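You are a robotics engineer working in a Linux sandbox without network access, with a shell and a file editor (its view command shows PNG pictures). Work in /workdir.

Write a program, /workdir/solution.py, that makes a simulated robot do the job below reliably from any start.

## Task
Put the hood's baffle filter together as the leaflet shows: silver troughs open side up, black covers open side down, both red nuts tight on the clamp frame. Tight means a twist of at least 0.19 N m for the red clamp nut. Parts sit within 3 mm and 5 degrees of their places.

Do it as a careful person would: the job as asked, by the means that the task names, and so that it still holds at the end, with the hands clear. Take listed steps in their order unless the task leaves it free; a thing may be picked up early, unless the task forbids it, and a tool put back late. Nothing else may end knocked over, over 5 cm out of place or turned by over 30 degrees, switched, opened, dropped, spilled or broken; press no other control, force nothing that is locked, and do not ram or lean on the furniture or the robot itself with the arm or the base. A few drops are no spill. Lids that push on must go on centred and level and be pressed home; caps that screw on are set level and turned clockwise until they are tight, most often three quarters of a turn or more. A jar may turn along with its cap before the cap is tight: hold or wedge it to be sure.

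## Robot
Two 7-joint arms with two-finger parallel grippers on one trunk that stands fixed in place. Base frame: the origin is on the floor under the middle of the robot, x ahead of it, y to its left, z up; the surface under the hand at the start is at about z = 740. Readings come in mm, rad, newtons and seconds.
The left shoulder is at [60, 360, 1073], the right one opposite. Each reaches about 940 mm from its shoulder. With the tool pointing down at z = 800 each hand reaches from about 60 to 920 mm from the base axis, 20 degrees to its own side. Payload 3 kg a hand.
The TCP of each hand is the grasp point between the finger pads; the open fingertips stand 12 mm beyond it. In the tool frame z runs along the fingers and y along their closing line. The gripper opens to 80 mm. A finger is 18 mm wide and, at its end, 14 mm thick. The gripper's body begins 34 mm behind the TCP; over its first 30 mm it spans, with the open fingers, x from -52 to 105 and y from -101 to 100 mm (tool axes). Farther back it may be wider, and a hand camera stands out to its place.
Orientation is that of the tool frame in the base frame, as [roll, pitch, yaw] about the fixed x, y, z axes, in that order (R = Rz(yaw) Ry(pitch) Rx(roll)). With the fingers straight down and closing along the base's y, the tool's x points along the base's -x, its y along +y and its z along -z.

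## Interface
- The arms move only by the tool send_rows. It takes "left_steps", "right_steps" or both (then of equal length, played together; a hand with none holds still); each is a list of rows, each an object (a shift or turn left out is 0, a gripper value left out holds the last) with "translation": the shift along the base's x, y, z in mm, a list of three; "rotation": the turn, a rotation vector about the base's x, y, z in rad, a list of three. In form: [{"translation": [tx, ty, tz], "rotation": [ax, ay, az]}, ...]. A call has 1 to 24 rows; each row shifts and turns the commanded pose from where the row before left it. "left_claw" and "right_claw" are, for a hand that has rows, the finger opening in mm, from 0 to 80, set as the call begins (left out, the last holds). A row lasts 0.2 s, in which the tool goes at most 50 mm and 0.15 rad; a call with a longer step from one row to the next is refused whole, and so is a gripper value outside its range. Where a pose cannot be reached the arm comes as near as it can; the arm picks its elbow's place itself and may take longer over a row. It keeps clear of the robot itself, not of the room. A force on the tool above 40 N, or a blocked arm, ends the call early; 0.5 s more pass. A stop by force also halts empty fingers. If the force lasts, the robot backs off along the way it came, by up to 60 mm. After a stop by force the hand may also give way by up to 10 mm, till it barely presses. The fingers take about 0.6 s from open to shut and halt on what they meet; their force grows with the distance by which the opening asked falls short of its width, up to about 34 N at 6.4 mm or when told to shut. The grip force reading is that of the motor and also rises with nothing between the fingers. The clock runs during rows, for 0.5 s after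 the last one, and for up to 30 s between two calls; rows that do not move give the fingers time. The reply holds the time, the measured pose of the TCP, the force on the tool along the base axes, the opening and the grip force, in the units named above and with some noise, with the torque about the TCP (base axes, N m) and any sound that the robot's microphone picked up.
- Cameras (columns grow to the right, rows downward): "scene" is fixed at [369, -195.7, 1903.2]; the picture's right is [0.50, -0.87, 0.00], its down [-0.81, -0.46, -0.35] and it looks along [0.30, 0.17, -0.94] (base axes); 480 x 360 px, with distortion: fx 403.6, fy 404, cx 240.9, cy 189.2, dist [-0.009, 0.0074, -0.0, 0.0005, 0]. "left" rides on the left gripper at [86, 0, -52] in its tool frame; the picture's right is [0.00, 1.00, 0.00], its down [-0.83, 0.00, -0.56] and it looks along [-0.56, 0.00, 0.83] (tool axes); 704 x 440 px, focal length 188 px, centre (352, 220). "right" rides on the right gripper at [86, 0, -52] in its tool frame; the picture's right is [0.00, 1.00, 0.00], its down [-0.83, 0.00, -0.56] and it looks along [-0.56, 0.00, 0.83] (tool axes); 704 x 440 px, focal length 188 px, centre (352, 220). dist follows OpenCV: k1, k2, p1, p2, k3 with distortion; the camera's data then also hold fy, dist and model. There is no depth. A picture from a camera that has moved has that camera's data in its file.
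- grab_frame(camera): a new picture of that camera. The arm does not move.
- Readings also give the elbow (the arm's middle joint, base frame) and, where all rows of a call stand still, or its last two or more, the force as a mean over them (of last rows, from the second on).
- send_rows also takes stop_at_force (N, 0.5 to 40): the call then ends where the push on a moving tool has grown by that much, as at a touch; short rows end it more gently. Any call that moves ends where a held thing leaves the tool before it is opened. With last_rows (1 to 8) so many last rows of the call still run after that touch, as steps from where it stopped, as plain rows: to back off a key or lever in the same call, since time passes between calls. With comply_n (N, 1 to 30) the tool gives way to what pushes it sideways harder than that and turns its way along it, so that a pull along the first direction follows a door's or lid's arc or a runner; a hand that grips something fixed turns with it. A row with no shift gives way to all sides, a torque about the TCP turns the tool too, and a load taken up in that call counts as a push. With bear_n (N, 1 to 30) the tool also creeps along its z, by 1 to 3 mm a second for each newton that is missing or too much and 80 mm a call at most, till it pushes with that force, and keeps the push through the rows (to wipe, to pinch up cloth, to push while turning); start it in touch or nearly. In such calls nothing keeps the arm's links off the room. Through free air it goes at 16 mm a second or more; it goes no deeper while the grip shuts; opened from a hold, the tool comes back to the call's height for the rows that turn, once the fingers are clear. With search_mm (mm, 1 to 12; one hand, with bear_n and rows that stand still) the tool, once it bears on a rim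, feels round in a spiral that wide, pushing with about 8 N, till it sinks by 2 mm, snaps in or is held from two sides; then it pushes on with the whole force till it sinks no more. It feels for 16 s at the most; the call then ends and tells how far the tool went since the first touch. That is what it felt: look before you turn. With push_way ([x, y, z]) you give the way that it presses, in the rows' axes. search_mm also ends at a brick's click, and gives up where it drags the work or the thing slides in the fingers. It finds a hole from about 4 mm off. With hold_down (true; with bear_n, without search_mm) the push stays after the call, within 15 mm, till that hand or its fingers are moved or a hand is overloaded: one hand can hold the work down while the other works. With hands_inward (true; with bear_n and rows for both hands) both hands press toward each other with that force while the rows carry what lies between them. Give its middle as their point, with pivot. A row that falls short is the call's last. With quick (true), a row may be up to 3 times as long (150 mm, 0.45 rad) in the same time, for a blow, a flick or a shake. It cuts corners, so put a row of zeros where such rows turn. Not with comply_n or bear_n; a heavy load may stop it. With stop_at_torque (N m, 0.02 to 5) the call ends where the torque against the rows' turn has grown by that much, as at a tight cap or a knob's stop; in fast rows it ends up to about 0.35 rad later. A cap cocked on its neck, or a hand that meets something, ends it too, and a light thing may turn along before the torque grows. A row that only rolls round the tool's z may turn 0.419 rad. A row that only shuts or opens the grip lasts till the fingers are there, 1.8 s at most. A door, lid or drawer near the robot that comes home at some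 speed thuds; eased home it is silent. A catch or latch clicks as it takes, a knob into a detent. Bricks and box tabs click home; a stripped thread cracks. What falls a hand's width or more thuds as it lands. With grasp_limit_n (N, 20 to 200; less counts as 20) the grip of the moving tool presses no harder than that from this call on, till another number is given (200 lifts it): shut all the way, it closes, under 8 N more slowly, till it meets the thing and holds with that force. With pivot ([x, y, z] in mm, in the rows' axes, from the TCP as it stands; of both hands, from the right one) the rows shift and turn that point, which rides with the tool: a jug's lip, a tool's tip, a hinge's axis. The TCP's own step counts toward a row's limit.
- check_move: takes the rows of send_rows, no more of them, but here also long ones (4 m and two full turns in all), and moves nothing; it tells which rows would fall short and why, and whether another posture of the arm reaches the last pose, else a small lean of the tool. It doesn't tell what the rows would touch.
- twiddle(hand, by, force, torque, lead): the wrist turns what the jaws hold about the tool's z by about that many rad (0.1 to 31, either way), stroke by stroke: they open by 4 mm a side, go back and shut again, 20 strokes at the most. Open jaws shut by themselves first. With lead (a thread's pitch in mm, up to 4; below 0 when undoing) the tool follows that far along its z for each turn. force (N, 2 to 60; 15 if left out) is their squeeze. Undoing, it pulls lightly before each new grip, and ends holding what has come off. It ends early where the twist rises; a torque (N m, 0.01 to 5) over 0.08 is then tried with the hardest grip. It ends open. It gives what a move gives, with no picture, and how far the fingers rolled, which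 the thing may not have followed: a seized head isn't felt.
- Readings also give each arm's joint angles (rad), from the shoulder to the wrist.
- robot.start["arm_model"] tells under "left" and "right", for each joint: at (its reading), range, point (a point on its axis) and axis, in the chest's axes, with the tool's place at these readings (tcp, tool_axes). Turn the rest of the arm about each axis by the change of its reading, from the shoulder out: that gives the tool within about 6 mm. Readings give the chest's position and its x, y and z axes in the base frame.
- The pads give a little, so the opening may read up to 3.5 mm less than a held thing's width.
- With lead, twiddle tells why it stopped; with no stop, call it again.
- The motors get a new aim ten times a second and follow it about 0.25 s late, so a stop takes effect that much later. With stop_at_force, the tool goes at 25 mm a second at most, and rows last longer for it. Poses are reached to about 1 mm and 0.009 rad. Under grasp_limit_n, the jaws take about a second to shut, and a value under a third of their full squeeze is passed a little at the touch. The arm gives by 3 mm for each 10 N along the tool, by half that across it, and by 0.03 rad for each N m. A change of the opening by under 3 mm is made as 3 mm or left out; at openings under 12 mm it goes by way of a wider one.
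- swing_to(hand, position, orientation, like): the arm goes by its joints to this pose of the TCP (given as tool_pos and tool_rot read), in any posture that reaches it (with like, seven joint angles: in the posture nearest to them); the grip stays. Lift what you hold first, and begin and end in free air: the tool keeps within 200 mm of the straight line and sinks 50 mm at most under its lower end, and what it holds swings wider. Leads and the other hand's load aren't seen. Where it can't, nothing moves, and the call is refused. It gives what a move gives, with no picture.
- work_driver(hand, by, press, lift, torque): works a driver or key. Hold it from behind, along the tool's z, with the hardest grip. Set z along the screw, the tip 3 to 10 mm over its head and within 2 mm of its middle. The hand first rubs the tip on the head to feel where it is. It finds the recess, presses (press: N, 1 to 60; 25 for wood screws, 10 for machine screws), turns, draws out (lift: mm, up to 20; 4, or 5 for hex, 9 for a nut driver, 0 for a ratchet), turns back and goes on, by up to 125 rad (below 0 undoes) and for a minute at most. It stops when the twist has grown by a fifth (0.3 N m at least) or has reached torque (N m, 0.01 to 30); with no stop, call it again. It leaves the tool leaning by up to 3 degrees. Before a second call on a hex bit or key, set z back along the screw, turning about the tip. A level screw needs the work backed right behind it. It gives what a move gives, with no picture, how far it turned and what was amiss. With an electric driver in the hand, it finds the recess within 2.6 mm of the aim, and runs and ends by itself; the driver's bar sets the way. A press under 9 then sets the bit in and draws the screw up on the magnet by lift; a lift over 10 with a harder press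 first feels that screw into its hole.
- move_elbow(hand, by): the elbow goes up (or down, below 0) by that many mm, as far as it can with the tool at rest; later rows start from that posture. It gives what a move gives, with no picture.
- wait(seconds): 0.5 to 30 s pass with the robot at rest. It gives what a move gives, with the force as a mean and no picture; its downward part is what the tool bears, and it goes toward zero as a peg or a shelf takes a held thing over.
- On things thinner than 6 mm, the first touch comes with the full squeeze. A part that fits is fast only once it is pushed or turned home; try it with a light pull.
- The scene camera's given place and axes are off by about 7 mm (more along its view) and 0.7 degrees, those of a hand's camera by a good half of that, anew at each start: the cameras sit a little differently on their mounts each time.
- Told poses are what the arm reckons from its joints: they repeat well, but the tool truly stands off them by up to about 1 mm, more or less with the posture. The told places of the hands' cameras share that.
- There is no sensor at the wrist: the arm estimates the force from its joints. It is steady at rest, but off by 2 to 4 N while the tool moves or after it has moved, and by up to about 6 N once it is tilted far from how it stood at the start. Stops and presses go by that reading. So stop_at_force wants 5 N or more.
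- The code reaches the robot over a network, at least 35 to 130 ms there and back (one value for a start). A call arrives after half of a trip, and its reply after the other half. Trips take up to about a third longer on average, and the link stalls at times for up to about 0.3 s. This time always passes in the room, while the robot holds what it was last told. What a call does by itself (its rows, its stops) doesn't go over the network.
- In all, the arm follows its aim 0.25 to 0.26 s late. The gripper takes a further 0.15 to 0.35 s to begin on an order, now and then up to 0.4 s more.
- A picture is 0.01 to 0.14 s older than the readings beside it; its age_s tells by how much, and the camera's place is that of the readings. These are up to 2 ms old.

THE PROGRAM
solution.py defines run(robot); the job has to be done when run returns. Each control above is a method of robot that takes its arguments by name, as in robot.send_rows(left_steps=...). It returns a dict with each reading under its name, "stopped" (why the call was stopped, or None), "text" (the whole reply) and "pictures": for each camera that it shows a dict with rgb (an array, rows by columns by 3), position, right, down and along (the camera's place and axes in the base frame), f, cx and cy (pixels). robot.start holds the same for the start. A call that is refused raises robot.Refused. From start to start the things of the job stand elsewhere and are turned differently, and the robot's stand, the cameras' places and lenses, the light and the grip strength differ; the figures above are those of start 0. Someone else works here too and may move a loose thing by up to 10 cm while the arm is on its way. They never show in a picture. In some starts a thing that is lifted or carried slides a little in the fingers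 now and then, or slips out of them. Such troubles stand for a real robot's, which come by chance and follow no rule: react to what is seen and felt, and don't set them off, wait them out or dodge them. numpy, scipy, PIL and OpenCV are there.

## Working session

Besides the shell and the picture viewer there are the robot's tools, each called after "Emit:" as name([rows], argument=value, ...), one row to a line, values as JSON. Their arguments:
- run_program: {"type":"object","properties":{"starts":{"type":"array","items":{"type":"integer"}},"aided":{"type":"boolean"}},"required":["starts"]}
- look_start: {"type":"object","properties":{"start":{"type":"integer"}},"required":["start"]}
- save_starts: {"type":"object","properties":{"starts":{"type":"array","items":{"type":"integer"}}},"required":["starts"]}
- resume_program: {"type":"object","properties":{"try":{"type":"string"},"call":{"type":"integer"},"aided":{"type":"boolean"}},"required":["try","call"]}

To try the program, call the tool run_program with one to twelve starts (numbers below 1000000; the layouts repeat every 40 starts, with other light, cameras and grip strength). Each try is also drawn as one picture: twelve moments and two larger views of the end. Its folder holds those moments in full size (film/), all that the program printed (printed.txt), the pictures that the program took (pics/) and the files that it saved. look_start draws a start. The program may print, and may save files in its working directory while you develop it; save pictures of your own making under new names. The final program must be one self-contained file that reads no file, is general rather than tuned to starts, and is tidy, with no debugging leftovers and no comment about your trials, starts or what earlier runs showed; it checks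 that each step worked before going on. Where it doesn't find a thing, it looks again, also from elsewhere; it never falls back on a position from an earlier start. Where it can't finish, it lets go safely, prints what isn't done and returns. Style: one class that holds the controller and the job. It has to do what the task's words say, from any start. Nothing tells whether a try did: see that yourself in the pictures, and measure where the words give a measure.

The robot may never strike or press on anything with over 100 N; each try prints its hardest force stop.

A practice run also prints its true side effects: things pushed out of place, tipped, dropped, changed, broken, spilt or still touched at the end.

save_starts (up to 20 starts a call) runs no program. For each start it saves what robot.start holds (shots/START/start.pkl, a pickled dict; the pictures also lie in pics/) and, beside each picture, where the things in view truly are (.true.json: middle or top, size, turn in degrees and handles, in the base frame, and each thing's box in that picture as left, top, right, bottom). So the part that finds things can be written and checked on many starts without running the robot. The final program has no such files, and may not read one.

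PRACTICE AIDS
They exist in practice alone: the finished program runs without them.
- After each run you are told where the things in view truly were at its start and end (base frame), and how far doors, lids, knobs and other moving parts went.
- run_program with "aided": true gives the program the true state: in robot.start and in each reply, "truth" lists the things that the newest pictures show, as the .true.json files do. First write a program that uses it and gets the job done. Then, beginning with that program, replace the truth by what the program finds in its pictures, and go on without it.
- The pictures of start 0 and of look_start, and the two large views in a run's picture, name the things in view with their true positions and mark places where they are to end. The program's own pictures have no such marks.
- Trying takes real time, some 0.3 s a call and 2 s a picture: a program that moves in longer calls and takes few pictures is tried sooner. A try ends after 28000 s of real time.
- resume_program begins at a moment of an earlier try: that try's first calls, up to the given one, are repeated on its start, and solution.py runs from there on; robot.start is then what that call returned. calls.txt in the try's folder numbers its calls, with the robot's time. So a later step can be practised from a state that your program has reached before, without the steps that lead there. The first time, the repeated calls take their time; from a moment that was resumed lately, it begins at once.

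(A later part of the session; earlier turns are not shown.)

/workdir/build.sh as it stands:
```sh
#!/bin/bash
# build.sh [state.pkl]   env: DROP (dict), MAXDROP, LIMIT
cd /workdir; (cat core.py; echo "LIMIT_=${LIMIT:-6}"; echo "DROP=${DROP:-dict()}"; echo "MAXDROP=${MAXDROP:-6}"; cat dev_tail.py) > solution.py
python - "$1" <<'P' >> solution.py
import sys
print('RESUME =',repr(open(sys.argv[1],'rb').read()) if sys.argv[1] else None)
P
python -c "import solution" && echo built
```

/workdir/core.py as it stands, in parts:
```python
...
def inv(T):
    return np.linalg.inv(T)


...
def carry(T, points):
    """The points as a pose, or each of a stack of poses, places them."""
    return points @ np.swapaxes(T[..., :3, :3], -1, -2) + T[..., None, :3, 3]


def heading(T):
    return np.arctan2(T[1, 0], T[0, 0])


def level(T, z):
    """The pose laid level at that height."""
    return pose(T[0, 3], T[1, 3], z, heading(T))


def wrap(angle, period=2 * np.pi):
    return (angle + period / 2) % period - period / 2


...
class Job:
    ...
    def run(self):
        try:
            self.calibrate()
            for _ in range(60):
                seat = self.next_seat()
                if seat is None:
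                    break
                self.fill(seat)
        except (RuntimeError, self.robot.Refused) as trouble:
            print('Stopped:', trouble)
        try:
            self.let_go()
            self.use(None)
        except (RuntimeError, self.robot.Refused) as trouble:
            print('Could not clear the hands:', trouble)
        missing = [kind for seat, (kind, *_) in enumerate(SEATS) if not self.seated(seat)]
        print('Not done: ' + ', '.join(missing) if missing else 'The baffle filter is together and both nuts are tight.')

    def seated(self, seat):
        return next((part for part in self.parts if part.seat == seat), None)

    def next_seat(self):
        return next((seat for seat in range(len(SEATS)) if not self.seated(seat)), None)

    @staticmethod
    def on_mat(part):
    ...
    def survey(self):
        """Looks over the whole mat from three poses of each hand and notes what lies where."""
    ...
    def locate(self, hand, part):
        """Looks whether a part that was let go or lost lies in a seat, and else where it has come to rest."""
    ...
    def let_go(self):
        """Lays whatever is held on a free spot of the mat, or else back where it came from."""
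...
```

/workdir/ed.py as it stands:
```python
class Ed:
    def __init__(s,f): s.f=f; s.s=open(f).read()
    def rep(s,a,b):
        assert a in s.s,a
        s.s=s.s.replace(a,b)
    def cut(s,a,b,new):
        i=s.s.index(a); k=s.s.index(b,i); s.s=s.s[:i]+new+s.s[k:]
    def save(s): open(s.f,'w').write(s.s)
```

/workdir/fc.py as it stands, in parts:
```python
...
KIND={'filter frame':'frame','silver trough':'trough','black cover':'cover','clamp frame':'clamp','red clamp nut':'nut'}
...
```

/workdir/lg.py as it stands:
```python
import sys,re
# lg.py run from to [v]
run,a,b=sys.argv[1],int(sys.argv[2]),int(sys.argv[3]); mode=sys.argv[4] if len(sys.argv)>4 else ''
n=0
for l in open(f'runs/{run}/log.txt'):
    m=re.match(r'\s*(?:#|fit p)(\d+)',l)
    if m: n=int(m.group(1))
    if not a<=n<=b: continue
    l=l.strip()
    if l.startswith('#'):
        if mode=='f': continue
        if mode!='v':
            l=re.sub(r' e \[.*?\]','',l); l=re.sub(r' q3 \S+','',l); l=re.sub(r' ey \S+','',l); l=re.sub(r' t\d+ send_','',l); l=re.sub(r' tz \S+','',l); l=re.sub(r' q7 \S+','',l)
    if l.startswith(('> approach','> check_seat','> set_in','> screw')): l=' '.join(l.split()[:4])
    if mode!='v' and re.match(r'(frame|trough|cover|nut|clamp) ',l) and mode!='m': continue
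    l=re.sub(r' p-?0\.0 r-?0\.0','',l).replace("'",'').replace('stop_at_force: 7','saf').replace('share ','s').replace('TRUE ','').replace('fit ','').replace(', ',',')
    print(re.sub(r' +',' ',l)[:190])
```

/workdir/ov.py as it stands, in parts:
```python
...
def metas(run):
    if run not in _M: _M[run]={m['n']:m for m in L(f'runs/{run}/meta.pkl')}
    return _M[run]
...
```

```bash
cd /workdir && python lg.py 023_start9 243 345 f | cut -c1-150; echo ======; python lg.py 023_start20 333 430 f | cut -c1-150
```

```text
mat [580,-647,220,1078] leaflet (967.0 -14.0 740.0|y-1.0)
< pick FAILED
> pick right cover grip(14.0 0.0 16.0|y180.0) at(518.4 -262.4 738.7|y106.6 p-0.0 r-11.7)
> approach right cover
p258 cover (518.9 -261.6 738.4|y106.9 p0.0 r-11.1) s0.92 d[ 0.6 1. -1.7] yaw -0.1 tilt 0
p260 cover (518.6 -262.1 737.9|y106.9 p0.3 r-7.3) s0.91 d[ 0.8 0.7 -2.1] yaw -0.1 tilt 0
>> stopped in row 5 (right hand): the force on the tool changed by as much as was asked; the commanded pose now lies on the rows line,as far along as 
< pick FAILED
> pick right cover grip(-14.0 0.0 16.0|y0.0) at(518.6 -262.1 737.9|y106.9 p0.3 r-7.3)
> approach right cover
p267 cover (517.7 -262.2 738.1|y106.9 p-0.3 r-6.0) s0.95 d[-0. 0.6 -1.9] yaw -0.1 tilt 0
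p269 cover (516.6 -262.4 739.0|y106.9 p-0.4 r-1.3) s0.98 d[-0.5 0.5 -1. ] yaw -0.1 tilt 0
p274 held cover (515.3 -262.8 793.4|y106.8 p-0.4 r-1.3) s0.65 ch 0.9 d[-0.9 0.1 -0.6] yaw -0.2 tilt 0
> set_in right cover
INJECT
> recover
> locate right
p284 frame (707.0 -20.5 740.0|y91.6) s0.67 d[0. 1.5 0. ] yaw -0.4 tilt 0
FALLEN p290 cover True (609.8 -138.1 761.8|y17.9 p-10.8 r18.5) d[ 0.3 0.5 -0.7] yaw -3.1 tilt 18
< UNSEATED
> pick right cover grip(-28.0 0.0 16.0|y-0.0) at(609.8 -138.1 761.8|y17.9 p-10.8 r18.5)
> approach right cover
p293 cover (610.1 -138.2 761.1|y17.6 p-11.3 r14.9) s0.94 d[ 0.3 0.7 -1.3] yaw -3.4 tilt 18
p295 cover (610.1 -137.6 761.0|y17.6 p-11.4 r14.8) s0.95 d[ 0.3 1.3 -1.4] yaw -3.4 tilt 18
p301 held cover (611.2 -136.8 815.1|y17.9 p-11.4 r14.7) s0.77 ch 1.4 d[ 0.5 2.1 -1.2] yaw -2.1 tilt 18
> set_in right cover
p303 held cover (677.1 -75.6 793.0|y1.8 p0.0 r0.3) s0.60 ch 0.4 d[ 1.1 0.4 -1. ] yaw 0.8 tilt 1
p303 frame (706.9 -20.3 740.1|y91.7 p0.0 r0.1) s0.77 d[-0.1 1.7 0.1] yaw -0.3 tilt 0
p307 held cover (708.5 -74.4 767.6|y1.7 p-0.3 r-0.3) s0.73 ch 0.7 d[ 0.5 0.7 -1.4] yaw 0.7 tilt 1
p307 frame (706.9 -20.3 740.6|y91.7 p0.1 r0.0) s0.72 d[-0.1 1.7 0.6] yaw -0.3 tilt 0
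>> stopped in row 3 (right hand): the force on the tool changed by as much as was asked; the commanded pose now lies on the rows line,as far along as 
p309 held cover (707.8 -74.6 762.3|y1.7 p3.1 r-0.3) s0.57 ch 7.1 d[ 0.2 0.5 -1.8] yaw 0.7 tilt 4
p311 held cover (707.6 -74.3 776.7|y1.7 p3.1 r-0.3) s0.71 ch 0.1 d[ 0.9 0.8 -1.3] yaw 0.7 tilt 4
p311 frame (706.7 -20.2 740.7|y91.7) s0.69 d[-0.2 1.8 0.7] yaw -0.3 tilt 0
p318 held cover (709.7 -74.3 767.2|y1.6 p-0.1 r0.0) s0.71 ch 1.6 d[ 1.7 0.7 -1.8] yaw 0.6 tilt 1
p318 frame (706.7 -20.2 740.7|y91.7 p0.0 r0.1) s0.74 d[-0.3 1.8 0.7] yaw -0.3 tilt 0
p321 held cover (708.3 -74.1 767.3|y1.7 p-0.1 r0.0) s0.70 ch 0.2 d[ 2.3 0.9 -2.7] yaw 0.7 tilt 1
p321 frame (706.8 -20.3 740.5|y91.7 p0.0 r0.1) s0.74 d[-0.2 1.7 0.5] yaw -0.3 tilt 0
>> stopped in row 4 (right hand): the force on the tool changed by as much as was asked; the commanded pose now lies on the rows line,as far along as 
p323 held cover (708.0 -73.9 758.2|y1.8 p4.5 r-0.0) s0.67 ch 7.8 d[ 1.5 1.1 -1.8] yaw 0.8 tilt 5
p325 held cover (707.3 -74.3 776.4|y1.8 p4.5 r-0.0) s0.75 ch 0.6 d[ 1.9 0.7 -1.6] yaw 0.8 tilt 5
p325 frame (706.7 -20.2 740.6|y91.7) s0.69 d[-0.3 1.8 0.6] yaw -0.3 tilt 0
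p328 held cover (704.7 -74.2 769.8|y1.9 p0.9 r0.1) s0.70 ch 3.3 d[-2.1 0.8 0.8] yaw 0.9 tilt 1
p328 frame (706.5 -20.1 740.5|y91.7 p0.1 r0.1) s0.72 d[-0.5 1.9 0.5] yaw -0.3 tilt 0
p331 held cover (710.1 -73.8 766.9|y1.7 p0.1 r-0.1) s0.64 ch 2.3 d[ 1.1 1.3 -0.1] yaw 0.7 tilt 0
p331 frame (706.6 -20.3 740.7|y91.8 p0.1 r0.1) s0.74 d[-0.4 1.8 0.7] yaw -0.2 tilt 0
p336 held cover (708.1 -74.2 768.1|y1.8 p0.3 r-0.0) s0.67 ch 0.1 d[ 1.1 0.8 -0.9] yaw 0.8 tilt 1
p336 frame (706.6 -20.2 740.6|y91.8 p0.0 r0.1) s0.75 d[-0.4 1.8 0.6] yaw -0.2 tilt 0
>> stopped in row 4 (right hand): the force on the tool changed by as much as was asked; the commanded pose now lies on the rows line,as far along as 
p338 held cover (707.3 -74.1 758.8|y1.9 p4.6 r0.0) s0.71 ch 9.4 d[ 0.8 0.9 -1.2] yaw -0.1 tilt 5
p340 held cover (707.2 -73.7 775.6|y1.9 p4.5 r0.0) s0.75 ch 0.1 d[ 0.7 1.4 -0.4] yaw -0.1 tilt 5
p340 frame (706.7 -20.3 740.4|y91.7 p0.0 r0.1) s0.71 d[-0.3 1.7 0.4] yaw -0.3 tilt 0
> recover
> set_down
======
p336 cover (684.7 343.3 738.6|y128.9 p0.1 r-13.6) s0.94 d[-0.6 0.3 -1.6] yaw -0.1 tilt 0
p338 cover (684.1 342.9 737.8|y128.9 p0.5 r-9.6) s0.88 d[-0.9 0.2 -2.3] yaw -0.1 tilt 0
>> stopped in row 5 (left hand): the force on the tool changed by as much as was asked; the commanded pose now lies on the rows line,as far along as t
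< pick FAILED
> pick left cover grip(28.0 -0.0 19.5|y180.0) at(684.1 342.9 737.8|y128.9 p0.5 r-9.6)
> approach left cover
p343 cover (683.9 342.9 738.7|y128.9 p0.4 r-7.8) s0.86 d[-0.9 0.3 -1.4] yaw -0.1 tilt 0
p345 cover (683.4 341.7 738.5|y128.8 p0.7 r-1.6) s0.93 d[-0.8 -0.3 -1.5] yaw -0.2 tilt 0
p350 held cover (683.4 341.2 793.1|y128.8 p0.7 r-1.6) s0.30 ch 0.5 d[ 0.2 -0.9 -1.9] yaw -0.2 tilt 0
> set_in left cover
p352 held cover (651.6 21.1 793.3|y-175.9 p-0.0 r0.1) s0.79 ch 0.2 d[ 0.6 -0.9 -1.7] yaw 0.1 tilt 2
p352 frame (681.5 24.2 740.7|y94.3) s0.78 d[-0.5 0.2 0.7] yaw 0.3 tilt 0
p355 held cover (681.4 24.2 767.1|y-175.9 p-0.0 r0.1) s0.80 ch 0.2 d[ 0.4 -0.8 -1.9] yaw 0.1 tilt 2
p355 frame (681.5 24.2 740.5|y94.3 p-0.1 r-0.0) s0.73 d[-0.5 0.2 0.5] yaw 0.3 tilt 0
>> stopped in row 3 (left hand): the force on the tool changed by as much as was asked; the commanded pose now lies on the rows line,as far along as t
p357 held cover (681.6 24.1 765.7|y-175.8 p-0.2 r-0.4) s0.77 ch 0.1 d[-0.4 -0.9 -1.3] yaw 0.2 tilt 1
p359 held cover (680.3 24.1 776.8|y-175.8 p-1.3 r-0.2) s0.95 ch 3.0 d[-0.5 -0.9 -0.2] yaw 0.2 tilt 1
p359 frame (681.6 24.0 740.6|y94.3) s0.68 d[-0.4 0. 0.6] yaw 0.3 tilt 0
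> recover
> set_down
> survey
mat [628,-557,265,1123] leaflet (1009.0 46.0 740.0|y-2.0)
> pick left cover grip(-14.0 0.0 19.5|y-0.0) at(679.0 199.0 740.0|y6.0)
> approach left cover
p378 cover (680.0 200.5 740.0|y4.4) s0.95 d[-1. -0.5 -0. ] yaw 0.4 tilt 0
p380 cover (679.9 200.9 740.0|y4.4) s0.87 d[-1.1 -0.1 -0. ] yaw 0.4 tilt 0
p385 held cover (680.4 201.0 792.6|y4.4 p-0.0 r0.2) s0.77 ch 0.3 d[-0.6 0. -0.4] yaw 0.4 tilt 0
> set_in left cover
p387 held cover (655.3 20.1 793.1|y4.4 p-0.0 r0.2) s0.93 ch 0.1 d[-0.7 0.1 0.1] yaw 0.4 tilt 0
p387 frame (681.6 24.2 740.4|y94.3) s0.77 d[-0.4 0.2 0.4] yaw 0.3 tilt 0
p394 held cover (681.9 24.1 767.9|y4.0 p-0.1 r0.2) s0.88 ch 0.1 d[-1.1 0.1 -0.1] yaw 0.0 tilt 0
p394 frame (681.5 24.3 740.7|y94.3) s0.69 d[-0.5 0.2 0.7] yaw 0.3 tilt 0
>> stopped in row 3 (left hand): the force on the tool changed by as much as was asked; the commanded pose now lies on the rows line,as far along as t
p396 held cover (682.2 24.0 764.7|y3.9 p-0.1 r0.2) s0.82 ch 0.2 d[-0.8 0. -0.3] yaw -0.1 tilt 0
p398 held cover (682.2 23.6 775.6|y4.0 p-0.1 r0.2) s0.95 ch 0.1 d[-0.8 -0.4 -0.4] yaw 0.0 tilt 0
p398 frame (681.3 24.2 740.7|y94.3 p-0.1 r-0.0) s0.73 d[-0.7 0.2 0.7] yaw 0.3 tilt 0
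p401 held cover (681.0 24.2 767.7|y4.4 p-0.0 r0.2) s0.96 ch 0.3 d[-1. 0.2 -0.3] yaw -0.6 tilt 0
p401 frame (681.3 24.2 740.5|y94.4 p-0.1 r-0.0) s0.72 d[-0.7 0.1 0.5] yaw 0.4 tilt 0
>> stopped in row 3 (left hand): the force on the tool changed by as much as was asked; the commanded pose now lies on the rows line,as far along as t
p403 held cover (681.8 24.2 764.2|y4.7 p-0.0 r0.6) s0.87 ch 0.2 d[-0.2 0.1 0.2] yaw -0.3 tilt 0
p405 held cover (681.4 24.1 775.5|y4.7 p-0.0 r0.4) s0.92 ch 0.1 d[-0.6 0. -0.5] yaw -0.3 tilt 0
p405 frame (681.2 24.1 740.5|y94.3 p-0.1 r-0.0) s0.75 d[-0.8 0.1 0.5] yaw 0.3 tilt 0
p410 held cover (681.6 24.1 768.3|y4.3 p-0.1 r0.0) s0.92 ch 0.0 d[-0.4 0.1 0.3] yaw 0.3 tilt 0
p410 frame (681.8 24.6 740.5|y94.2) s0.63 d[-0.2 0.6 0.5] yaw 0.2 tilt 0
p412 held cover (681.6 24.4 767.8|y4.3) s0.96 ch 0.0 d[-0.4 -0.6 -0.2] yaw 0.3 tilt 0
p412 frame (681.8 24.4 740.4|y94.2) s0.64 d[-0.2 0.4 0.4] yaw 0.2 tilt 0
>> stopped in row 3 (left hand): the force on the tool changed by as much as was asked; the commanded pose now lies on the rows line,as far along as t
p414 held cover (682.1 24.3 764.7|y4.3 p-0.0 r0.2) s0.95 ch 0.1 d[-0.9 -0.7 -0.3] yaw 0.3 tilt 0
p416 held cover (682.0 24.2 775.4|y4.3 p-0.0 r0.2) s0.97 ch 0.3 d[-1. 0.2 0.4] yaw 0.3 tilt 0
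p416 frame (681.8 24.3 740.5|y94.5 p-0.1 r0.0) s0.66 d[-0.2 0.3 0.5] yaw 0.5 tilt 0
> recover
> set_down
> survey
```

```bash
cd /workdir && cat > inframe.py <<'E'
from fc import *
run=sys.argv[1]
for n in map(int,sys.argv[2:]):
    m=metas(run)[n]; F=level(m['parts'][0][1],740); print(run,n)
    for t in m['truth']:
        if t['name'] in KIND and t['name']!='filter frame':
            c=carry(inv(F),np.array([t['centre']]))[0]
            if abs(c[:2]).max()<150: print('   ',KIND[t['name']],c.round(1),'yaw %.0f'%np.degrees(wrap(np.radians(t['yaw'])-heading(F),np.pi)),'tilt',t['tilt'],t['foot_top_z'])
    print('   believed',[(k,s) for k,T,s in m['parts'] if s is not None])
E
python inframe.py 023_start20 394; python lg.py 023_start20 290 322 f | cut -c1-150
```

```text
023_start20 394
    trough [-27.3  -0.3  11. ] yaw -0 tilt 0 [744.0, 758.0]
    trough [-80.4  -0.4  11. ] yaw 1 tilt 0 [744.0, 758.0]
    trough [26.9 -0.4 11. ] yaw 1 tilt 0 [744.0, 758.0]
    trough [81.  -0.5 11. ] yaw 1 tilt 0 [744.0, 758.0]
    cover [-53.4  -0.4  18. ] yaw 1 tilt 0 [751.0, 765.0]
    cover [-0.3 -1.4 35. ] yaw -0 tilt 0 [768.0, 782.0]
    cover [52.1 15.7 24. ] yaw 1 tilt 6 [747.0, 781.0]
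   believed [('trough', 2), ('trough', 0), ('trough', 1), ('trough', 3), ('cover', 4), ('cover', 5)]
FALLEN p292 cover True (659.7 75.8 756.6|y5.1 p6.2 r-5.0) d[-1.6 0.5 -0.5] yaw 0.1 tilt 6
p292 cover (677.3 77.9 751.7|y5.1 p0.8 r0.0) s0.32 d[15.4 1.9 -5.3] yaw 0.1 tilt 6
> drag left cover grip(0.0 0.0 26.0|y-60.0) at(739.0 529.0 740.0|y129.0) shift[-42. -17.]
> approach left cover
p299 cover (737.7 529.8 740.0|y129.9) s0.89 d[-0.3 -0.2 -0. ] yaw -0.1 tilt 0
p301 cover (738.0 530.0 740.0|y129.9) s0.86 d[ 0. 0. -0.] yaw -0.1 tilt 0
> pick left cover grip(14.0 -0.0 21.9|y180.0 p20.0 r0.0) at(696.5 512.8 740.0|y129.9)
> approach left cover
p310 cover (702.7 514.8 740.0|y128.9) s0.99 d[-0.3 -0.2 -0. ] yaw -0.1 tilt 0
p312 cover (702.8 514.9 740.0|y128.9) s0.89 d[-0.2 -0.1 -0. ] yaw -0.1 tilt 0
p317 held cover (702.1 514.1 790.6|y129.0 p-0.1 r0.1) s1.00 ch 1.8 d[-0.8 0.1 -1.4] yaw 0.0 tilt 0
> set_in left cover
INJECT
> recover
> locate left
```

```bash
cd /workdir && cat > e1.py <<'E'
from ed import Ed
e=Ed('core.py')
e.rep("""            self.let_go()
            self.survey()
        else:
            self.held = None
            self.locate(held.hand, held.part)
""","""            self.let_go()
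            self.survey()
            for part in [part for part in self.parts if part.seat is not None and self.on_top(part)]:
                part.seat = None
                self.locate(held.hand, part)
        else:
            self.held = None
            self.locate(held.hand, held.part)

    def on_top(self, part):
        \"\"\"Whether this seated part lies free, with nothing on it and no nut holding it.\"\"\"
        later = [other for other in self.parts if other.kind != part.kind and (other.seat or 0) > part.seat]
        return part.kind != 'nut' and all(other.kind == 'cover' and np.linalg.norm((other.T - part.T)[:2, 3]) > 40 for other in later)
""")
e.save()
E
python e1.py; DROP="dict(trough=.2,cover=.3,clamp=.5,nut=.7)" MAXDROP=7 LIMIT=18 ./build.sh
```

```text
built
```

Emit:
run_program(starts=[4,6,8,11,12,13], aided=true)

```text
start 4: the program ran to its end; ended at 1382 s after 829 calls; force stops 0; side effects: none; picture: runs/024_start4/film.png
truly, at the start (base frame, mm): filter frame middle [721.0, 88.0, 760.0], turned 92.0 degrees; silver trough middle [597.0, 330.0, 747.0], turned -70.0 degrees; silver trough middle [749.0, 328.0, 747.0], turned 0.0 degrees; silver trough middle [824.0, 330.0, 747.0], turned 10.0 degrees; silver trough middle [915.0, 288.0, 747.0], turned -1.0 degrees; black cover middle [787.0, 473.0, 747.0], turned -107.0 degrees; black cover middle [803.0, 602.0, 747.0], turned -116.0 degrees; black cover middle [526.0, -117.0, 747.0], turned 114.0 degrees; clamp frame middle [818.0, -193.0, 756.0], turned -98.0 degrees; red clamp nut middle [652.0, -90.0, 747.0], turned 177.0 degrees; red clamp nut middle [858.0, -435.0, 747.0], turned 167.0 degrees
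truly, at the end (base frame, mm): filter frame middle [743.0, 248.0, 760.0], turned 94.0 degrees; silver trough middle [747.0, 167.0, 754.0], turned -86.0 degrees; silver trough middle [744.0, 220.0, 751.0], turned -86.0 degrees; silver trough middle [741.0, 274.0, 751.0], turned -86.0 degrees; silver trough middle [737.0, 328.0, 751.0], turned 94.0 degrees; black cover middle [717.0, 197.0, 768.0], turned -87.0 degrees; black cover middle [803.0, 602.0, 747.0], turned -116.0 degrees; black cover middle [526.0, -117.0, 747.0], turned 114.0 degrees; clamp frame middle [818.0, -193.0, 756.0], turned -98.0 degrees; red clamp nut middle [652.0, -90.0, 747.0], turned 177.0 degrees; red clamp nut middle [858.0, -435.0, 747.0], turned 167.0 degrees
Stopped: dev limit
Not done: cover, cover, cover, clamp, nut, nut
t1382 calls 829 elbow 405 inject#50 RECOVER#56 RECOVER#73 down#74 inject#74 RECOVER#78 UNSEATED#91 inject#150 RECOVER#154 UNSEATED#166 drag#200 RECOVER#222 down#223 UNSEATED#308 no_pick#317 no_pick#325 drag#325 UNSEATED#348 no_approach#348 no_pick#348 RECOVER#361 down#362 UNSEATED#410 inject#425 RECOVER#432 UNSEATED#444 RECO

start 6: the program ran to its end; ended at 904 s after 600 calls; force stops 2, the hardest at 43 N; side effects: none; picture: runs/024_start6/film.png
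truly, at the start (base frame, mm): filter frame middle [659.0, -18.0, 760.0], turned -96.0 degrees; silver trough middle [434.0, 55.0, 747.0], turned -158.0 degrees; silver trough middle [648.0, 259.0, 747.0], turned -5.0 degrees; silver trough middle [737.0, 218.0, 747.0], turned 16.0 degrees; silver trough middle [824.0, 229.0, 747.0], turned 0.0 degrees; black cover middle [528.0, 359.0, 747.0], turned 34.0 degrees; black cover middle [888.0, 456.0, 747.0], turned -178.0 degrees; black cover middle [522.0, -266.0, 747.0], turned -123.0 degrees; clamp frame middle [739.0, -306.0, 756.0], turned -88.0 degrees; red clamp nut middle [534.0, -374.0, 747.0], turned 83.0 degrees; red clamp nut middle [630.0, -521.0, 747.0], turned 99.0 degrees
truly, at the end (base frame, mm): filter frame middle [659.0, -19.0, 760.0], turned -96.0 degrees; silver trough middle [667.0, 61.0, 751.0], turned -96.0 degrees; silver trough middle [657.0, -45.0, 751.0], turned -96.0 degrees; silver trough middle [662.0, 8.0, 751.0], turned 84.0 degrees; silver trough middle [651.0, -99.0, 751.0], turned -96.0 degrees; black cover middle [479.0, -201.0, 747.0], turned -95.0 degrees; black cover middle [888.0, 456.0, 747.0], turned -178.0 degrees; black cover middle [664.0, 36.0, 758.0], turned -96.0 degrees; clamp frame middle [739.0, -306.0, 756.0], turned -88.0 degrees; red clamp nut middle [534.0, -374.0, 747.0], turned 83.0 degrees; red clamp nut middle [630.0, -521.0, 747.0], turned 99.0 degrees; baffle filter leaflet middle [968.0, -14.0, 873.0], turned -90.0 degrees
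Stopped: dev limit
Not done: cover, cover, clamp, nut, nut
t904 calls 600 elbow 420 inject#48 RECOVER#52 UNSEATED#66 inject#118 RECOVER#122 UNSEATED#136 inject#148 RECOVER#156 UNSEATED#168 inject#318 RECOVER#322 UNSEATED#334 UNSEATED#369 inject#381 RECOVER#391 UNSEATED#403 RECOVER#447 down#448 other_arm#516 other_arm#519 limit_at_40#519 other_arm#540 other_arm#554 other_arm#563 REC

start 8: the program ran to its end; ended at 1133 s after 712 calls; force stops 0; side effects: none; picture: runs/024_start8/film.png
truly, at the start (base frame, mm): filter frame middle [702.0, 93.0, 760.0], turned -180.0 degrees; silver trough middle [619.0, 339.0, 747.0], turned -21.0 degrees; silver trough middle [442.0, 363.0, 747.0], turned 147.0 degrees; silver trough middle [717.0, 326.0, 747.0], turned -4.0 degrees; silver trough middle [799.0, 339.0, 747.0], turned -8.0 degrees; black cover middle [664.0, 491.0, 747.0], turned -84.0 degrees; black cover middle [704.0, 575.0, 747.0], turned 80.0 degrees; black cover middle [442.0, -12.0, 747.0], turned -156.0 degrees; clamp frame middle [734.0, -194.0, 756.0], turned -90.0 degrees; red clamp nut middle [479.0, -323.0, 747.0], turned 38.0 degrees; red clamp nut middle [529.0, -338.0, 747.0], turned -80.0 degrees
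truly, at the end (base frame, mm): filter frame middle [632.0, 91.0, 760.0], turned 179.0 degrees; silver trough middle [712.0, 89.0, 751.0], turned 179.0 degrees; silver trough middle [659.0, 91.0, 751.0], turned -1.0 degrees; silver trough middle [605.0, 92.0, 751.0], turned 179.0 degrees; silver trough middle [550.0, 93.0, 751.0], turned 179.0 degrees; black cover middle [577.0, 92.0, 758.0], turned 179.0 degrees; black cover middle [632.0, 91.0, 758.0], turned -1.0 degrees; black cover middle [685.0, 90.0, 758.0], turned 179.0 degrees; clamp frame middle [632.0, 91.0, 781.0], turned 179.0 degrees; red clamp nut middle [521.0, 93.0, 776.0], turned -60.0 degrees; red clamp nut middle [743.0, 89.0, 776.0], turned -171.0 degrees
The baffle filter is together and both nuts are tight.
t1133 calls 712 elbow 456 shift#38 inject#128 RECOVER#133 UNSEATED#146 drag#176 down#196 inject#196 RECOVER#200 UNSEATED#213 inject#278 RECOVER#282 UNSEATED#295 drag#322 inject#373 RECOVER#377 UNSEATED#387 down#434 inject#452 RECOVER#459 UNSEATED#470 inject#573 RECOVER#577 UNSEATED#587 inject#596 RECOVER#600 UNSEATED#611

start 11: the program ran to its end; ended at 1454 s after 931 calls; force stops 1, the hardest at 40 N; side effects: none; picture: runs/024_start11/film.png
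truly, at the start (base frame, mm): filter frame middle [601.0, -22.0, 760.0], turned 160.0 degrees; silver trough middle [506.0, 255.0, 747.0], turned -87.0 degrees; silver trough middle [638.0, 219.0, 747.0], turned -5.0 degrees; silver trough middle [725.0, 227.0, 747.0], turned -6.0 degrees; silver trough middle [798.0, 204.0, 747.0], turned -2.0 degrees; black cover middle [568.0, 366.0, 747.0], turned -76.0 degrees; black cover middle [701.0, 478.0, 747.0], turned -96.0 degrees; black cover middle [576.0, -289.0, 747.0], turned -178.0 degrees; clamp frame middle [767.0, -330.0, 756.0], turned -105.0 degrees; red clamp nut middle [446.0, -266.0, 747.0], turned 85.0 degrees; red clamp nut middle [511.0, -458.0, 747.0], turned -16.0 degrees
truly, at the end (base frame, mm): filter frame middle [605.0, -29.0, 760.0], turned 157.0 degrees; silver trough middle [679.0, -61.0, 751.0], turned 157.0 degrees; silver trough middle [630.0, -40.0, 751.0], turned -23.0 degrees; silver trough middle [580.0, -19.0, 751.0], turned -23.0 degrees; silver trough middle [530.0, 2.0, 751.0], turned -23.0 degrees; black cover middle [654.0, -50.0, 758.0], turned 157.0 degrees; black cover middle [605.0, -29.0, 758.0], turned 157.0 degrees; black cover middle [555.0, -8.0, 758.0], turned -23.0 degrees; clamp frame middle [605.0, -29.0, 781.0], turned 157.0 degrees; red clamp nut middle [449.0, 6.0, 747.0], turned 78.0 degrees; red clamp nut middle [707.0, -72.0, 776.0], turned -63.0 degrees
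Not done: nut
t1453 calls 931 elbow 421 drag#126 down#146 inject#147 left_the#218 RECOVER#218 UNSEATED#230 no_pick#230 left_the#239 RECOVER#239 UNSEATED#253 no_pick#253 drag#288 inject#396 RECOVER#400 UNSEATED#411 inject#423 RECOVER#427 UNSEATED#438 drag#438 limit_at_40#449 no_approach#453 no_pick#453 drag#540 inject#560 RECOVER#564 UNSEA

start 12: the program ran to its end; ended at 1090 s after 713 calls; force stops 0; side effects: none; picture: runs/024_start12/film.png
truly, at the start (base frame, mm): filter frame middle [710.0, -1.0, 760.0], turned -86.0 degrees; silver trough middle [522.0, 338.0, 747.0], turned -163.0 degrees; silver trough middle [388.0, 55.0, 747.0], turned 101.0 degrees; silver trough middle [722.0, 221.0, 747.0], turned 1.0 degrees; silver trough middle [908.0, 287.0, 747.0], turned -105.0 degrees; black cover middle [687.0, 352.0, 747.0], turned -85.0 degrees; black cover middle [667.0, 490.0, 747.0], turned 29.0 degrees; black cover middle [572.0, -239.0, 747.0], turned 1.0 degrees; clamp frame middle [740.0, -295.0, 756.0], turned -82.0 degrees; red clamp nut middle [557.0, -104.0, 747.0], turned -133.0 degrees; red clamp nut middle [484.0, -275.0, 747.0], turned -156.0 degrees
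truly, at the end (base frame, mm): filter frame middle [709.0, -6.0, 760.0], turned -87.0 degrees; silver trough middle [708.0, 20.0, 751.0], turned -87.0 degrees; silver trough middle [715.0, -88.0, 751.0], turned 94.0 degrees; silver trough middle [711.0, -34.0, 751.0], turned 94.0 degrees; silver trough middle [705.0, 74.0, 751.0], turned -86.0 degrees; black cover middle [707.0, 47.0, 758.0], turned -86.0 degrees; black cover middle [710.0, -7.0, 758.0], turned 94.0 degrees; black cover middle [713.0, -60.0, 758.0], turned 94.0 degrees; clamp frame middle [709.0, -7.0, 781.0], turned 94.0 degrees; red clamp nut middle [716.0, -117.0, 776.0], turned 149.0 degrees; red clamp nut middle [703.0, 105.0, 776.0], turned -118.0 degrees
The baffle filter is together and both nuts are tight.
t1090 calls 713 elbow 409 inject#187 RECOVER#191 UNSEATED#204 drag#261 inject#284 RECOVER#288 UNSEATED#300 inject#310 RECOVER#314 UNSEATED#326 left_the#335 RECOVER#337 UNSEATED#349 down#522 inject#522 RECOVER#526 UNSEATED#537 inject#550 RECOVER#558 UNSEATED#569 inject#579 RECOVER#583 UNSEATED#594 inject#604 RECOVER#608 UNSEA

start 13: the program ran to its end; ended at 1054 s after 664 calls; force stops 1, the hardest at 42 N; side effects: none; picture: runs/024_start13/film.png
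truly, at the start (base frame, mm): filter frame middle [673.0, 56.0, 760.0], turned 10.0 degrees; silver trough middle [499.0, 266.0, 747.0], turned -137.0 degrees; silver trough middle [697.0, 312.0, 747.0], turned 5.0 degrees; silver trough middle [772.0, 274.0, 747.0], turned 5.0 degrees; silver trough middle [863.0, 282.0, 747.0], turned -7.0 degrees; black cover middle [878.0, 419.0, 747.0], turned -93.0 degrees; black cover middle [811.0, 505.0, 747.0], turned 74.0 degrees; black cover middle [549.0, -241.0, 747.0], turned -114.0 degrees; clamp frame middle [771.0, -231.0, 756.0], turned -88.0 degrees; red clamp nut middle [491.0, -404.0, 747.0], turned 91.0 degrees; red clamp nut middle [574.0, -351.0, 747.0], turned -131.0 degrees
truly, at the end (base frame, mm): filter frame middle [670.0, 52.0, 760.0], turned 11.0 degrees; silver trough middle [749.0, 67.0, 751.0], turned -169.0 degrees; silver trough middle [643.0, 47.0, 751.0], turned 11.0 degrees; silver trough middle [696.0, 57.0, 751.0], turned 11.0 degrees; silver trough middle [590.0, 37.0, 751.0], turned -169.0 degrees; black cover middle [616.0, 42.0, 758.0], turned -169.0 degrees; black cover middle [670.0, 52.0, 758.0], turned 10.0 degrees; black cover middle [723.0, 62.0, 758.0], turned -169.0 degrees; clamp frame middle [671.0, 51.0, 781.0], turned -169.0 degrees; red clamp nut middle [561.0, 31.0, 776.0], turned 115.0 degrees; red clamp nut middle [779.0, 73.0, 776.0], turned -156.0 degrees
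The baffle filter is together and both nuts are tight.
t1053 calls 664 elbow 402 inject#49 RECOVER#61 UNSEATED#74 drag#162 no_approach#175 no_pick#175 RECOVER#188 down#189 inject#257 RECOVER#261 UNSEATED#275 inject#344 RECOVER#348 UNSEATED#359 down#423 inject#521 RECOVER#525 UNSEATED#536 inject#547 RECOVER#560 UNSEATED#572
```

```bash
cd /workdir && python lg.py 024_start4 28 330 f | cut -c1-140 | grep -v "^p[0-9]* frame" | head -150
```

```text
mat [679,-509,313,1177] leaflet (1051.0 82.0 740.0|y0.0)
> pick left trough grip(-10.0 19.2 16.5|y0.0) at(598.0 331.0 740.0|y21.0)
> approach left trough
p40 trough (596.0 329.0 740.0|y20.2) s0.79 d[-1. -1. 0.] yaw 0.2 tilt 0
p42 trough (596.5 328.6 740.0|y20.1) s0.80 d[-0.5 -1.4 0. ] yaw 0.1 tilt 0
p47 held trough (597.1 328.6 791.9|y20.0 p0.1 r-0.4) s0.75 ch 0.6 d[ 0. -1.4 -0.1] yaw 0.0 tilt 0
> set_in left trough
p49 held trough (695.7 5.5 793.0|y3.0 p0.1 r0.1) s0.94 ch 0.5 d[-1.3 -1.5 -0. ] yaw -0.0 tilt 1
INJECT
> recover
> locate left
p62 trough (722.7 4.4 745.2|y2.2) s0.64 d[-0.3 -2.6 -1.8] yaw 0.2 tilt 11
> pick left trough grip(-10.0 19.3 16.5|y-0.0) at(751.0 331.0 740.0|y87.0)
> approach left trough
p64 trough (748.6 327.1 740.0|y89.5) s0.91 d[-0.4 -0.9 -0. ] yaw -0.5 tilt 0
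p66 trough (748.7 327.3 740.0|y89.4) s0.90 d[-0.3 -0.7 0. ] yaw -0.6 tilt 0
p71 held trough (747.5 327.5 792.0|y89.4 p0.0 r0.2) s0.88 ch 0.9 d[-0.5 -0.5 0. ] yaw -0.6 tilt 0
> set_in left trough
p73 held trough (692.3 58.8 793.6|y2.4 p0.1 r0.0) s0.29 ch 0.0 d[-0.7 -0.2 0.6] yaw -0.6 tilt 0
> recover
> set_down
INJECT
> recover
> locate left
FALLEN p91 trough True (623.6 62.8 765.2|y-44.0 p-0.4 r0.2) d[-0.5 -0.1 0.2] yaw 0.0 tilt 0
< UNSEATED
> survey
mat [679,-509,313,1177] leaflet (1051.0 82.0 740.0|y0.0)
> locate left
p108 trough (722.9 4.6 744.9|y1.8) s0.59 d[-0.1 -2.4 -2.1] yaw -0.2 tilt 11
> pick left trough grip(-10.0 19.2 16.5|y-0.0) at(623.6 62.8 765.2|y-44.0 p-0.4 r0.2)
> approach left trough
p110 trough (623.4 63.0 765.7|y-43.4 p-0.6 r0.0) s0.80 d[-0.7 0.1 0.7] yaw 0.6 tilt 0
p112 trough (622.9 62.3 766.3|y-43.8 p-0.2 r-0.4) s0.88 d[-1.1 -0.6 1.3] yaw 0.2 tilt 0
p117 held trough (622.8 62.8 792.3|y-43.6 p-0.2 r-0.3) s0.29 ch 0.8 d[-1.2 -1.2 1.3] yaw -0.6 tilt 0
> set_in left trough
p119 held trough (690.9 58.9 793.6|y1.8 p-0.0 r-0.1) s0.87 ch 0.3 d[-1.1 -1.1 0.6] yaw -0.2 tilt 0
p122 held trough (720.9 59.8 767.9|y1.8 p0.0 r-0.1) s0.91 ch 0.3 d[-1.1 -1.2 0.9] yaw -0.2 tilt 0
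p124 held trough (721.1 59.8 768.0|y2.1 p-0.1 r-0.1) s0.92 ch 0.1 d[-0.9 -1.2 1. ] yaw 0.1 tilt 0
p126 held trough (721.3 59.8 758.6|y2.1 p-0.0 r-0.1) s0.79 ch 0.1 d[-1.7 -1.2 0.6] yaw 0.1 tilt 0
p128 held trough (721.1 59.7 745.6|y2.1 p-0.0 r-0.1) s1.00 ch 0.1 d[-0.9 -1.3 0.6] yaw 0.1 tilt 0
> locate left
p134 trough (721.4 60.0 742.9|y1.9) s0.28 d[-0.6 -1. -1.1] yaw -0.1 tilt 0
FALLEN p140 trough True (721.4 59.8 744.0|y1.9) d[-0.6 -1.2 0. ] yaw -0.1 tilt 0
> pick left trough grip(10.0 19.2 16.5|y180.0) at(826.0 328.0 740.0|y99.0)
> approach left trough
p143 trough (822.6 329.2 740.0|y99.7) s0.92 d[-1.4 -0.8 0. ] yaw -0.3 tilt 0
p145 trough (822.9 329.0 740.0|y99.8) s0.92 d[-1.1 -1. 0. ] yaw -0.2 tilt 0
p150 held trough (821.1 329.0 791.1|y99.9 p-0.0 r-0.2) s0.86 ch 1.4 d[-0.9 -1. 0.1] yaw -0.1 tilt 0
> set_in left trough
INJECT
> recover
> locate left
FALLEN p166 trough True (781.1 198.8 765.5|y42.5 p0.3 r-0.6) d[-0.9 -0.1 0.5] yaw -0.5 tilt 0
< UNSEATED
> pick left trough grip(-10.0 19.2 16.5|y-0.0) at(781.1 198.8 765.5|y42.5 p0.3 r-0.6)
> approach left trough
p169 trough (780.9 198.6 765.5|y42.9 p0.4 r-0.3) s0.81 d[-1.1 -0.3 0.5] yaw -0.1 tilt 0
p171 trough (781.5 198.4 765.6|y42.9 p0.1 r-0.9) s0.90 d[-0.6 -0.5 0.6] yaw -0.1 tilt 0
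p177 held trough (780.7 197.8 792.5|y42.9 p0.1 r-0.7) s0.86 ch 0.3 d[-0.3 -1.1 -0.5] yaw -0.1 tilt 0
> set_in left trough
p179 held trough (687.2 113.4 792.7|y2.1 p-0.2 r-0.1) s0.90 ch 0.2 d[-0.8 -0.6 0.7] yaw 0.1 tilt 0
p183 held trough (718.8 113.9 768.2|y2.0 p0.1 r-0.0) s0.88 ch 0.1 d[-1.2 -1.1 0.2] yaw -0.0 tilt 0
p185 held trough (718.2 114.1 757.8|y2.0 p0.2 r-0.0) s0.96 ch 0.2 d[-1.7 -0.9 -0.2] yaw -0.0 tilt 0
p187 held trough (718.3 113.9 746.0|y2.0 p0.2 r-0.0) s0.81 ch 0.1 d[-1.7 -1.1 -0. ] yaw -0.0 tilt 0
> locate left
p194 trough (718.6 114.2 743.5|y1.9) s0.28 d[-1.4 -0.8 -0.5] yaw -0.1 tilt 0
FALLEN p200 trough True (718.6 114.1 744.0|y2.0) d[-1.4 -0.9 0. ] yaw -0.0 tilt 0
> drag left trough grip(0.1 6.5 16.5|y105.0 p35.0 r0.0) at(919.0 283.0 740.0|y87.0) shift[-92. 38.]
> approach left trough
p203 trough (913.9 287.5 740.0|y89.1) s0.86 d[-1.1 -0.5 0. ] yaw 0.1 tilt 0
p205 trough (913.4 287.4 740.0|y89.0) s0.73 d[-1.6 -0.6 0. ] yaw 0.0 tilt 0
> pick left trough grip(10.0 19.2 19.5|y180.0) at(821.0 325.7 740.0|y89.0)
> approach left trough
p212 trough (820.0 327.9 740.0|y91.7) s0.88 d[-1. -0.1 0. ] yaw -0.3 tilt 0
p214 trough (819.5 327.4 740.0|y91.5) s0.91 d[-1.5 -0.6 0. ] yaw -0.5 tilt 0
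p220 held trough (818.1 327.1 791.4|y91.4 p-0.0 r-0.3) s0.90 ch 1.3 d[-0.9 -0.9 0.4] yaw -0.6 tilt 0
> set_in left trough
p222 held trough (687.3 166.3 793.2|y-178.1 p0.0 r0.2) s0.26 ch 0.0 d[ 0.3 -0.7 0.2] yaw -0.1 tilt 1
> recover
> set_down
> survey
mat [679,-509,313,1177] leaflet (1051.0 82.0 740.0|y0.0)
> locate left
p246 trough (722.8 4.3 744.7|y2.2) s0.57 d[-1.2 -2.7 -2.3] yaw 0.2 tilt 11
> locate left
p250 trough (721.2 59.9 742.7|y2.0) s0.38 d[-0.8 -1.1 -1.3] yaw -0.0 tilt 0
FALLEN p258 trough True (721.2 60.0 744.0|y2.0) d[-0.8 -1. 0. ] yaw 0.0 tilt 0
> locate left
p263 trough (718.5 114.6 743.1|y2.0) s0.41 d[-1.5 -0.4 -0.9] yaw -0.0 tilt 0
FALLEN p270 trough True (718.4 114.4 744.0|y2.0) d[-1.6 -0.6 0. ] yaw 0.0 tilt 0
> pick left trough grip(-10.0 -19.3 19.5|y0.0) at(679.0 280.0 740.0|y3.0)
> approach left trough
p273 trough (679.6 279.4 740.0|y1.6) s0.90 d[-1.4 -0.6 0. ] yaw -0.4 tilt 0
p275 trough (679.9 279.1 740.0|y1.7) s0.93 d[-1.1 -0.9 0. ] yaw -0.3 tilt 0
p281 held trough (679.7 277.7 791.4|y1.4 p0.1 r0.3) s0.30 ch 2.1 d[-1.3 -1.4 0.4] yaw -0.6 tilt 0
> set_in left trough
p283 held trough (686.7 167.6 793.6|y1.9 p0.1 r0.3) s0.79 ch 0.2 d[-1.3 -1.5 -0.4] yaw -0.1 tilt 0
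p287 held trough (717.2 167.1 767.3|y2.1 p0.2 r0.3) s0.81 ch 0.2 d[-0.7 -1. 0.3] yaw 0.1 tilt 0
p291 held trough (716.7 167.5 768.5|y2.2 p0.0 r-0.1) s0.90 ch 0.1 d[-1.3 -1.5 0.5] yaw 0.2 tilt 1
p293 held trough (716.5 167.7 757.1|y2.2 p-0.0 r-0.1) s0.74 ch 0.3 d[-1.5 -0.2 0.1] yaw 0.2 tilt 1
p295 held trough (716.3 167.4 752.2|y2.2 p0.0 r-0.1) s0.94 ch 0.1 d[-1.7 -0.5 0.2] yaw 0.2 tilt 1
> locate left
p302 trough (718.0 167.5 742.9|y2.2) s0.49 d[-0. -0.5 -1.1] yaw 0.2 tilt 0
FALLEN p308 trough True (716.6 167.8 746.5|y2.4 p0.8 r9.1) d[-1.3 -1.3 2.4] yaw 0.4 tilt 0
< UNSEATED
> pick left trough grip(-10.0 -19.2 19.5|y-0.0) at(716.6 167.8 746.5|y2.4 p0.8 r9.1)
> approach left trough
p311 trough (716.6 169.5 745.9|y3.3 p0.9 r8.6) s0.50 d[-1.3 0.4 1.9] yaw 1.3 tilt 0
p313 trough (716.3 167.4 746.7|y2.1 p1.2 r2.4) s0.82 d[-1.5 -0.9 2.7] yaw 0.1 tilt 0
>> stopped in row 5 (left hand): the force on the tool changed by as much as was asked; the commanded pose now lies on the rows line,as far 
< pick FAILED
> pick left trough grip(-25.0 -19.2 19.5|y-0.0) at(716.3 167.4 746.7|y2.1 p1.2 r2.4)
> approach left trough
p320 trough (716.8 168.9 745.5|y2.0 p0.9 r0.3) s0.79 d[-1.1 0.9 1.5] yaw 0.0 tilt 0
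p322 trough (716.7 168.3 745.1|y2.1 p0.2 r-0.7) s0.79 d[-1.3 0.4 1.1] yaw 0.1 tilt 0
>> stopped in row 6 (left hand): the force on the tool changed by as much as was asked; the commanded pose now lies on the rows line,as far 
< pick FAILED
> drag left trough grip(0.0 0.0 13.5|y-75.0) at(716.7 168.3 745.1|y2.1 p0.2 r-0.7) shift[ 0. 160.]
> approach left trough
p327 trough (717.0 169.2 745.3|y1.7 p0.3 r-1.5) s0.58 d[-1. 1.3 1.3] yaw -0.3 tilt 0
p329 trough (717.2 168.9 745.0|y1.3 p0.4 r-2.2) s0.63 d[-0.8 1.2 1. ] yaw -0.7 tilt 0
```

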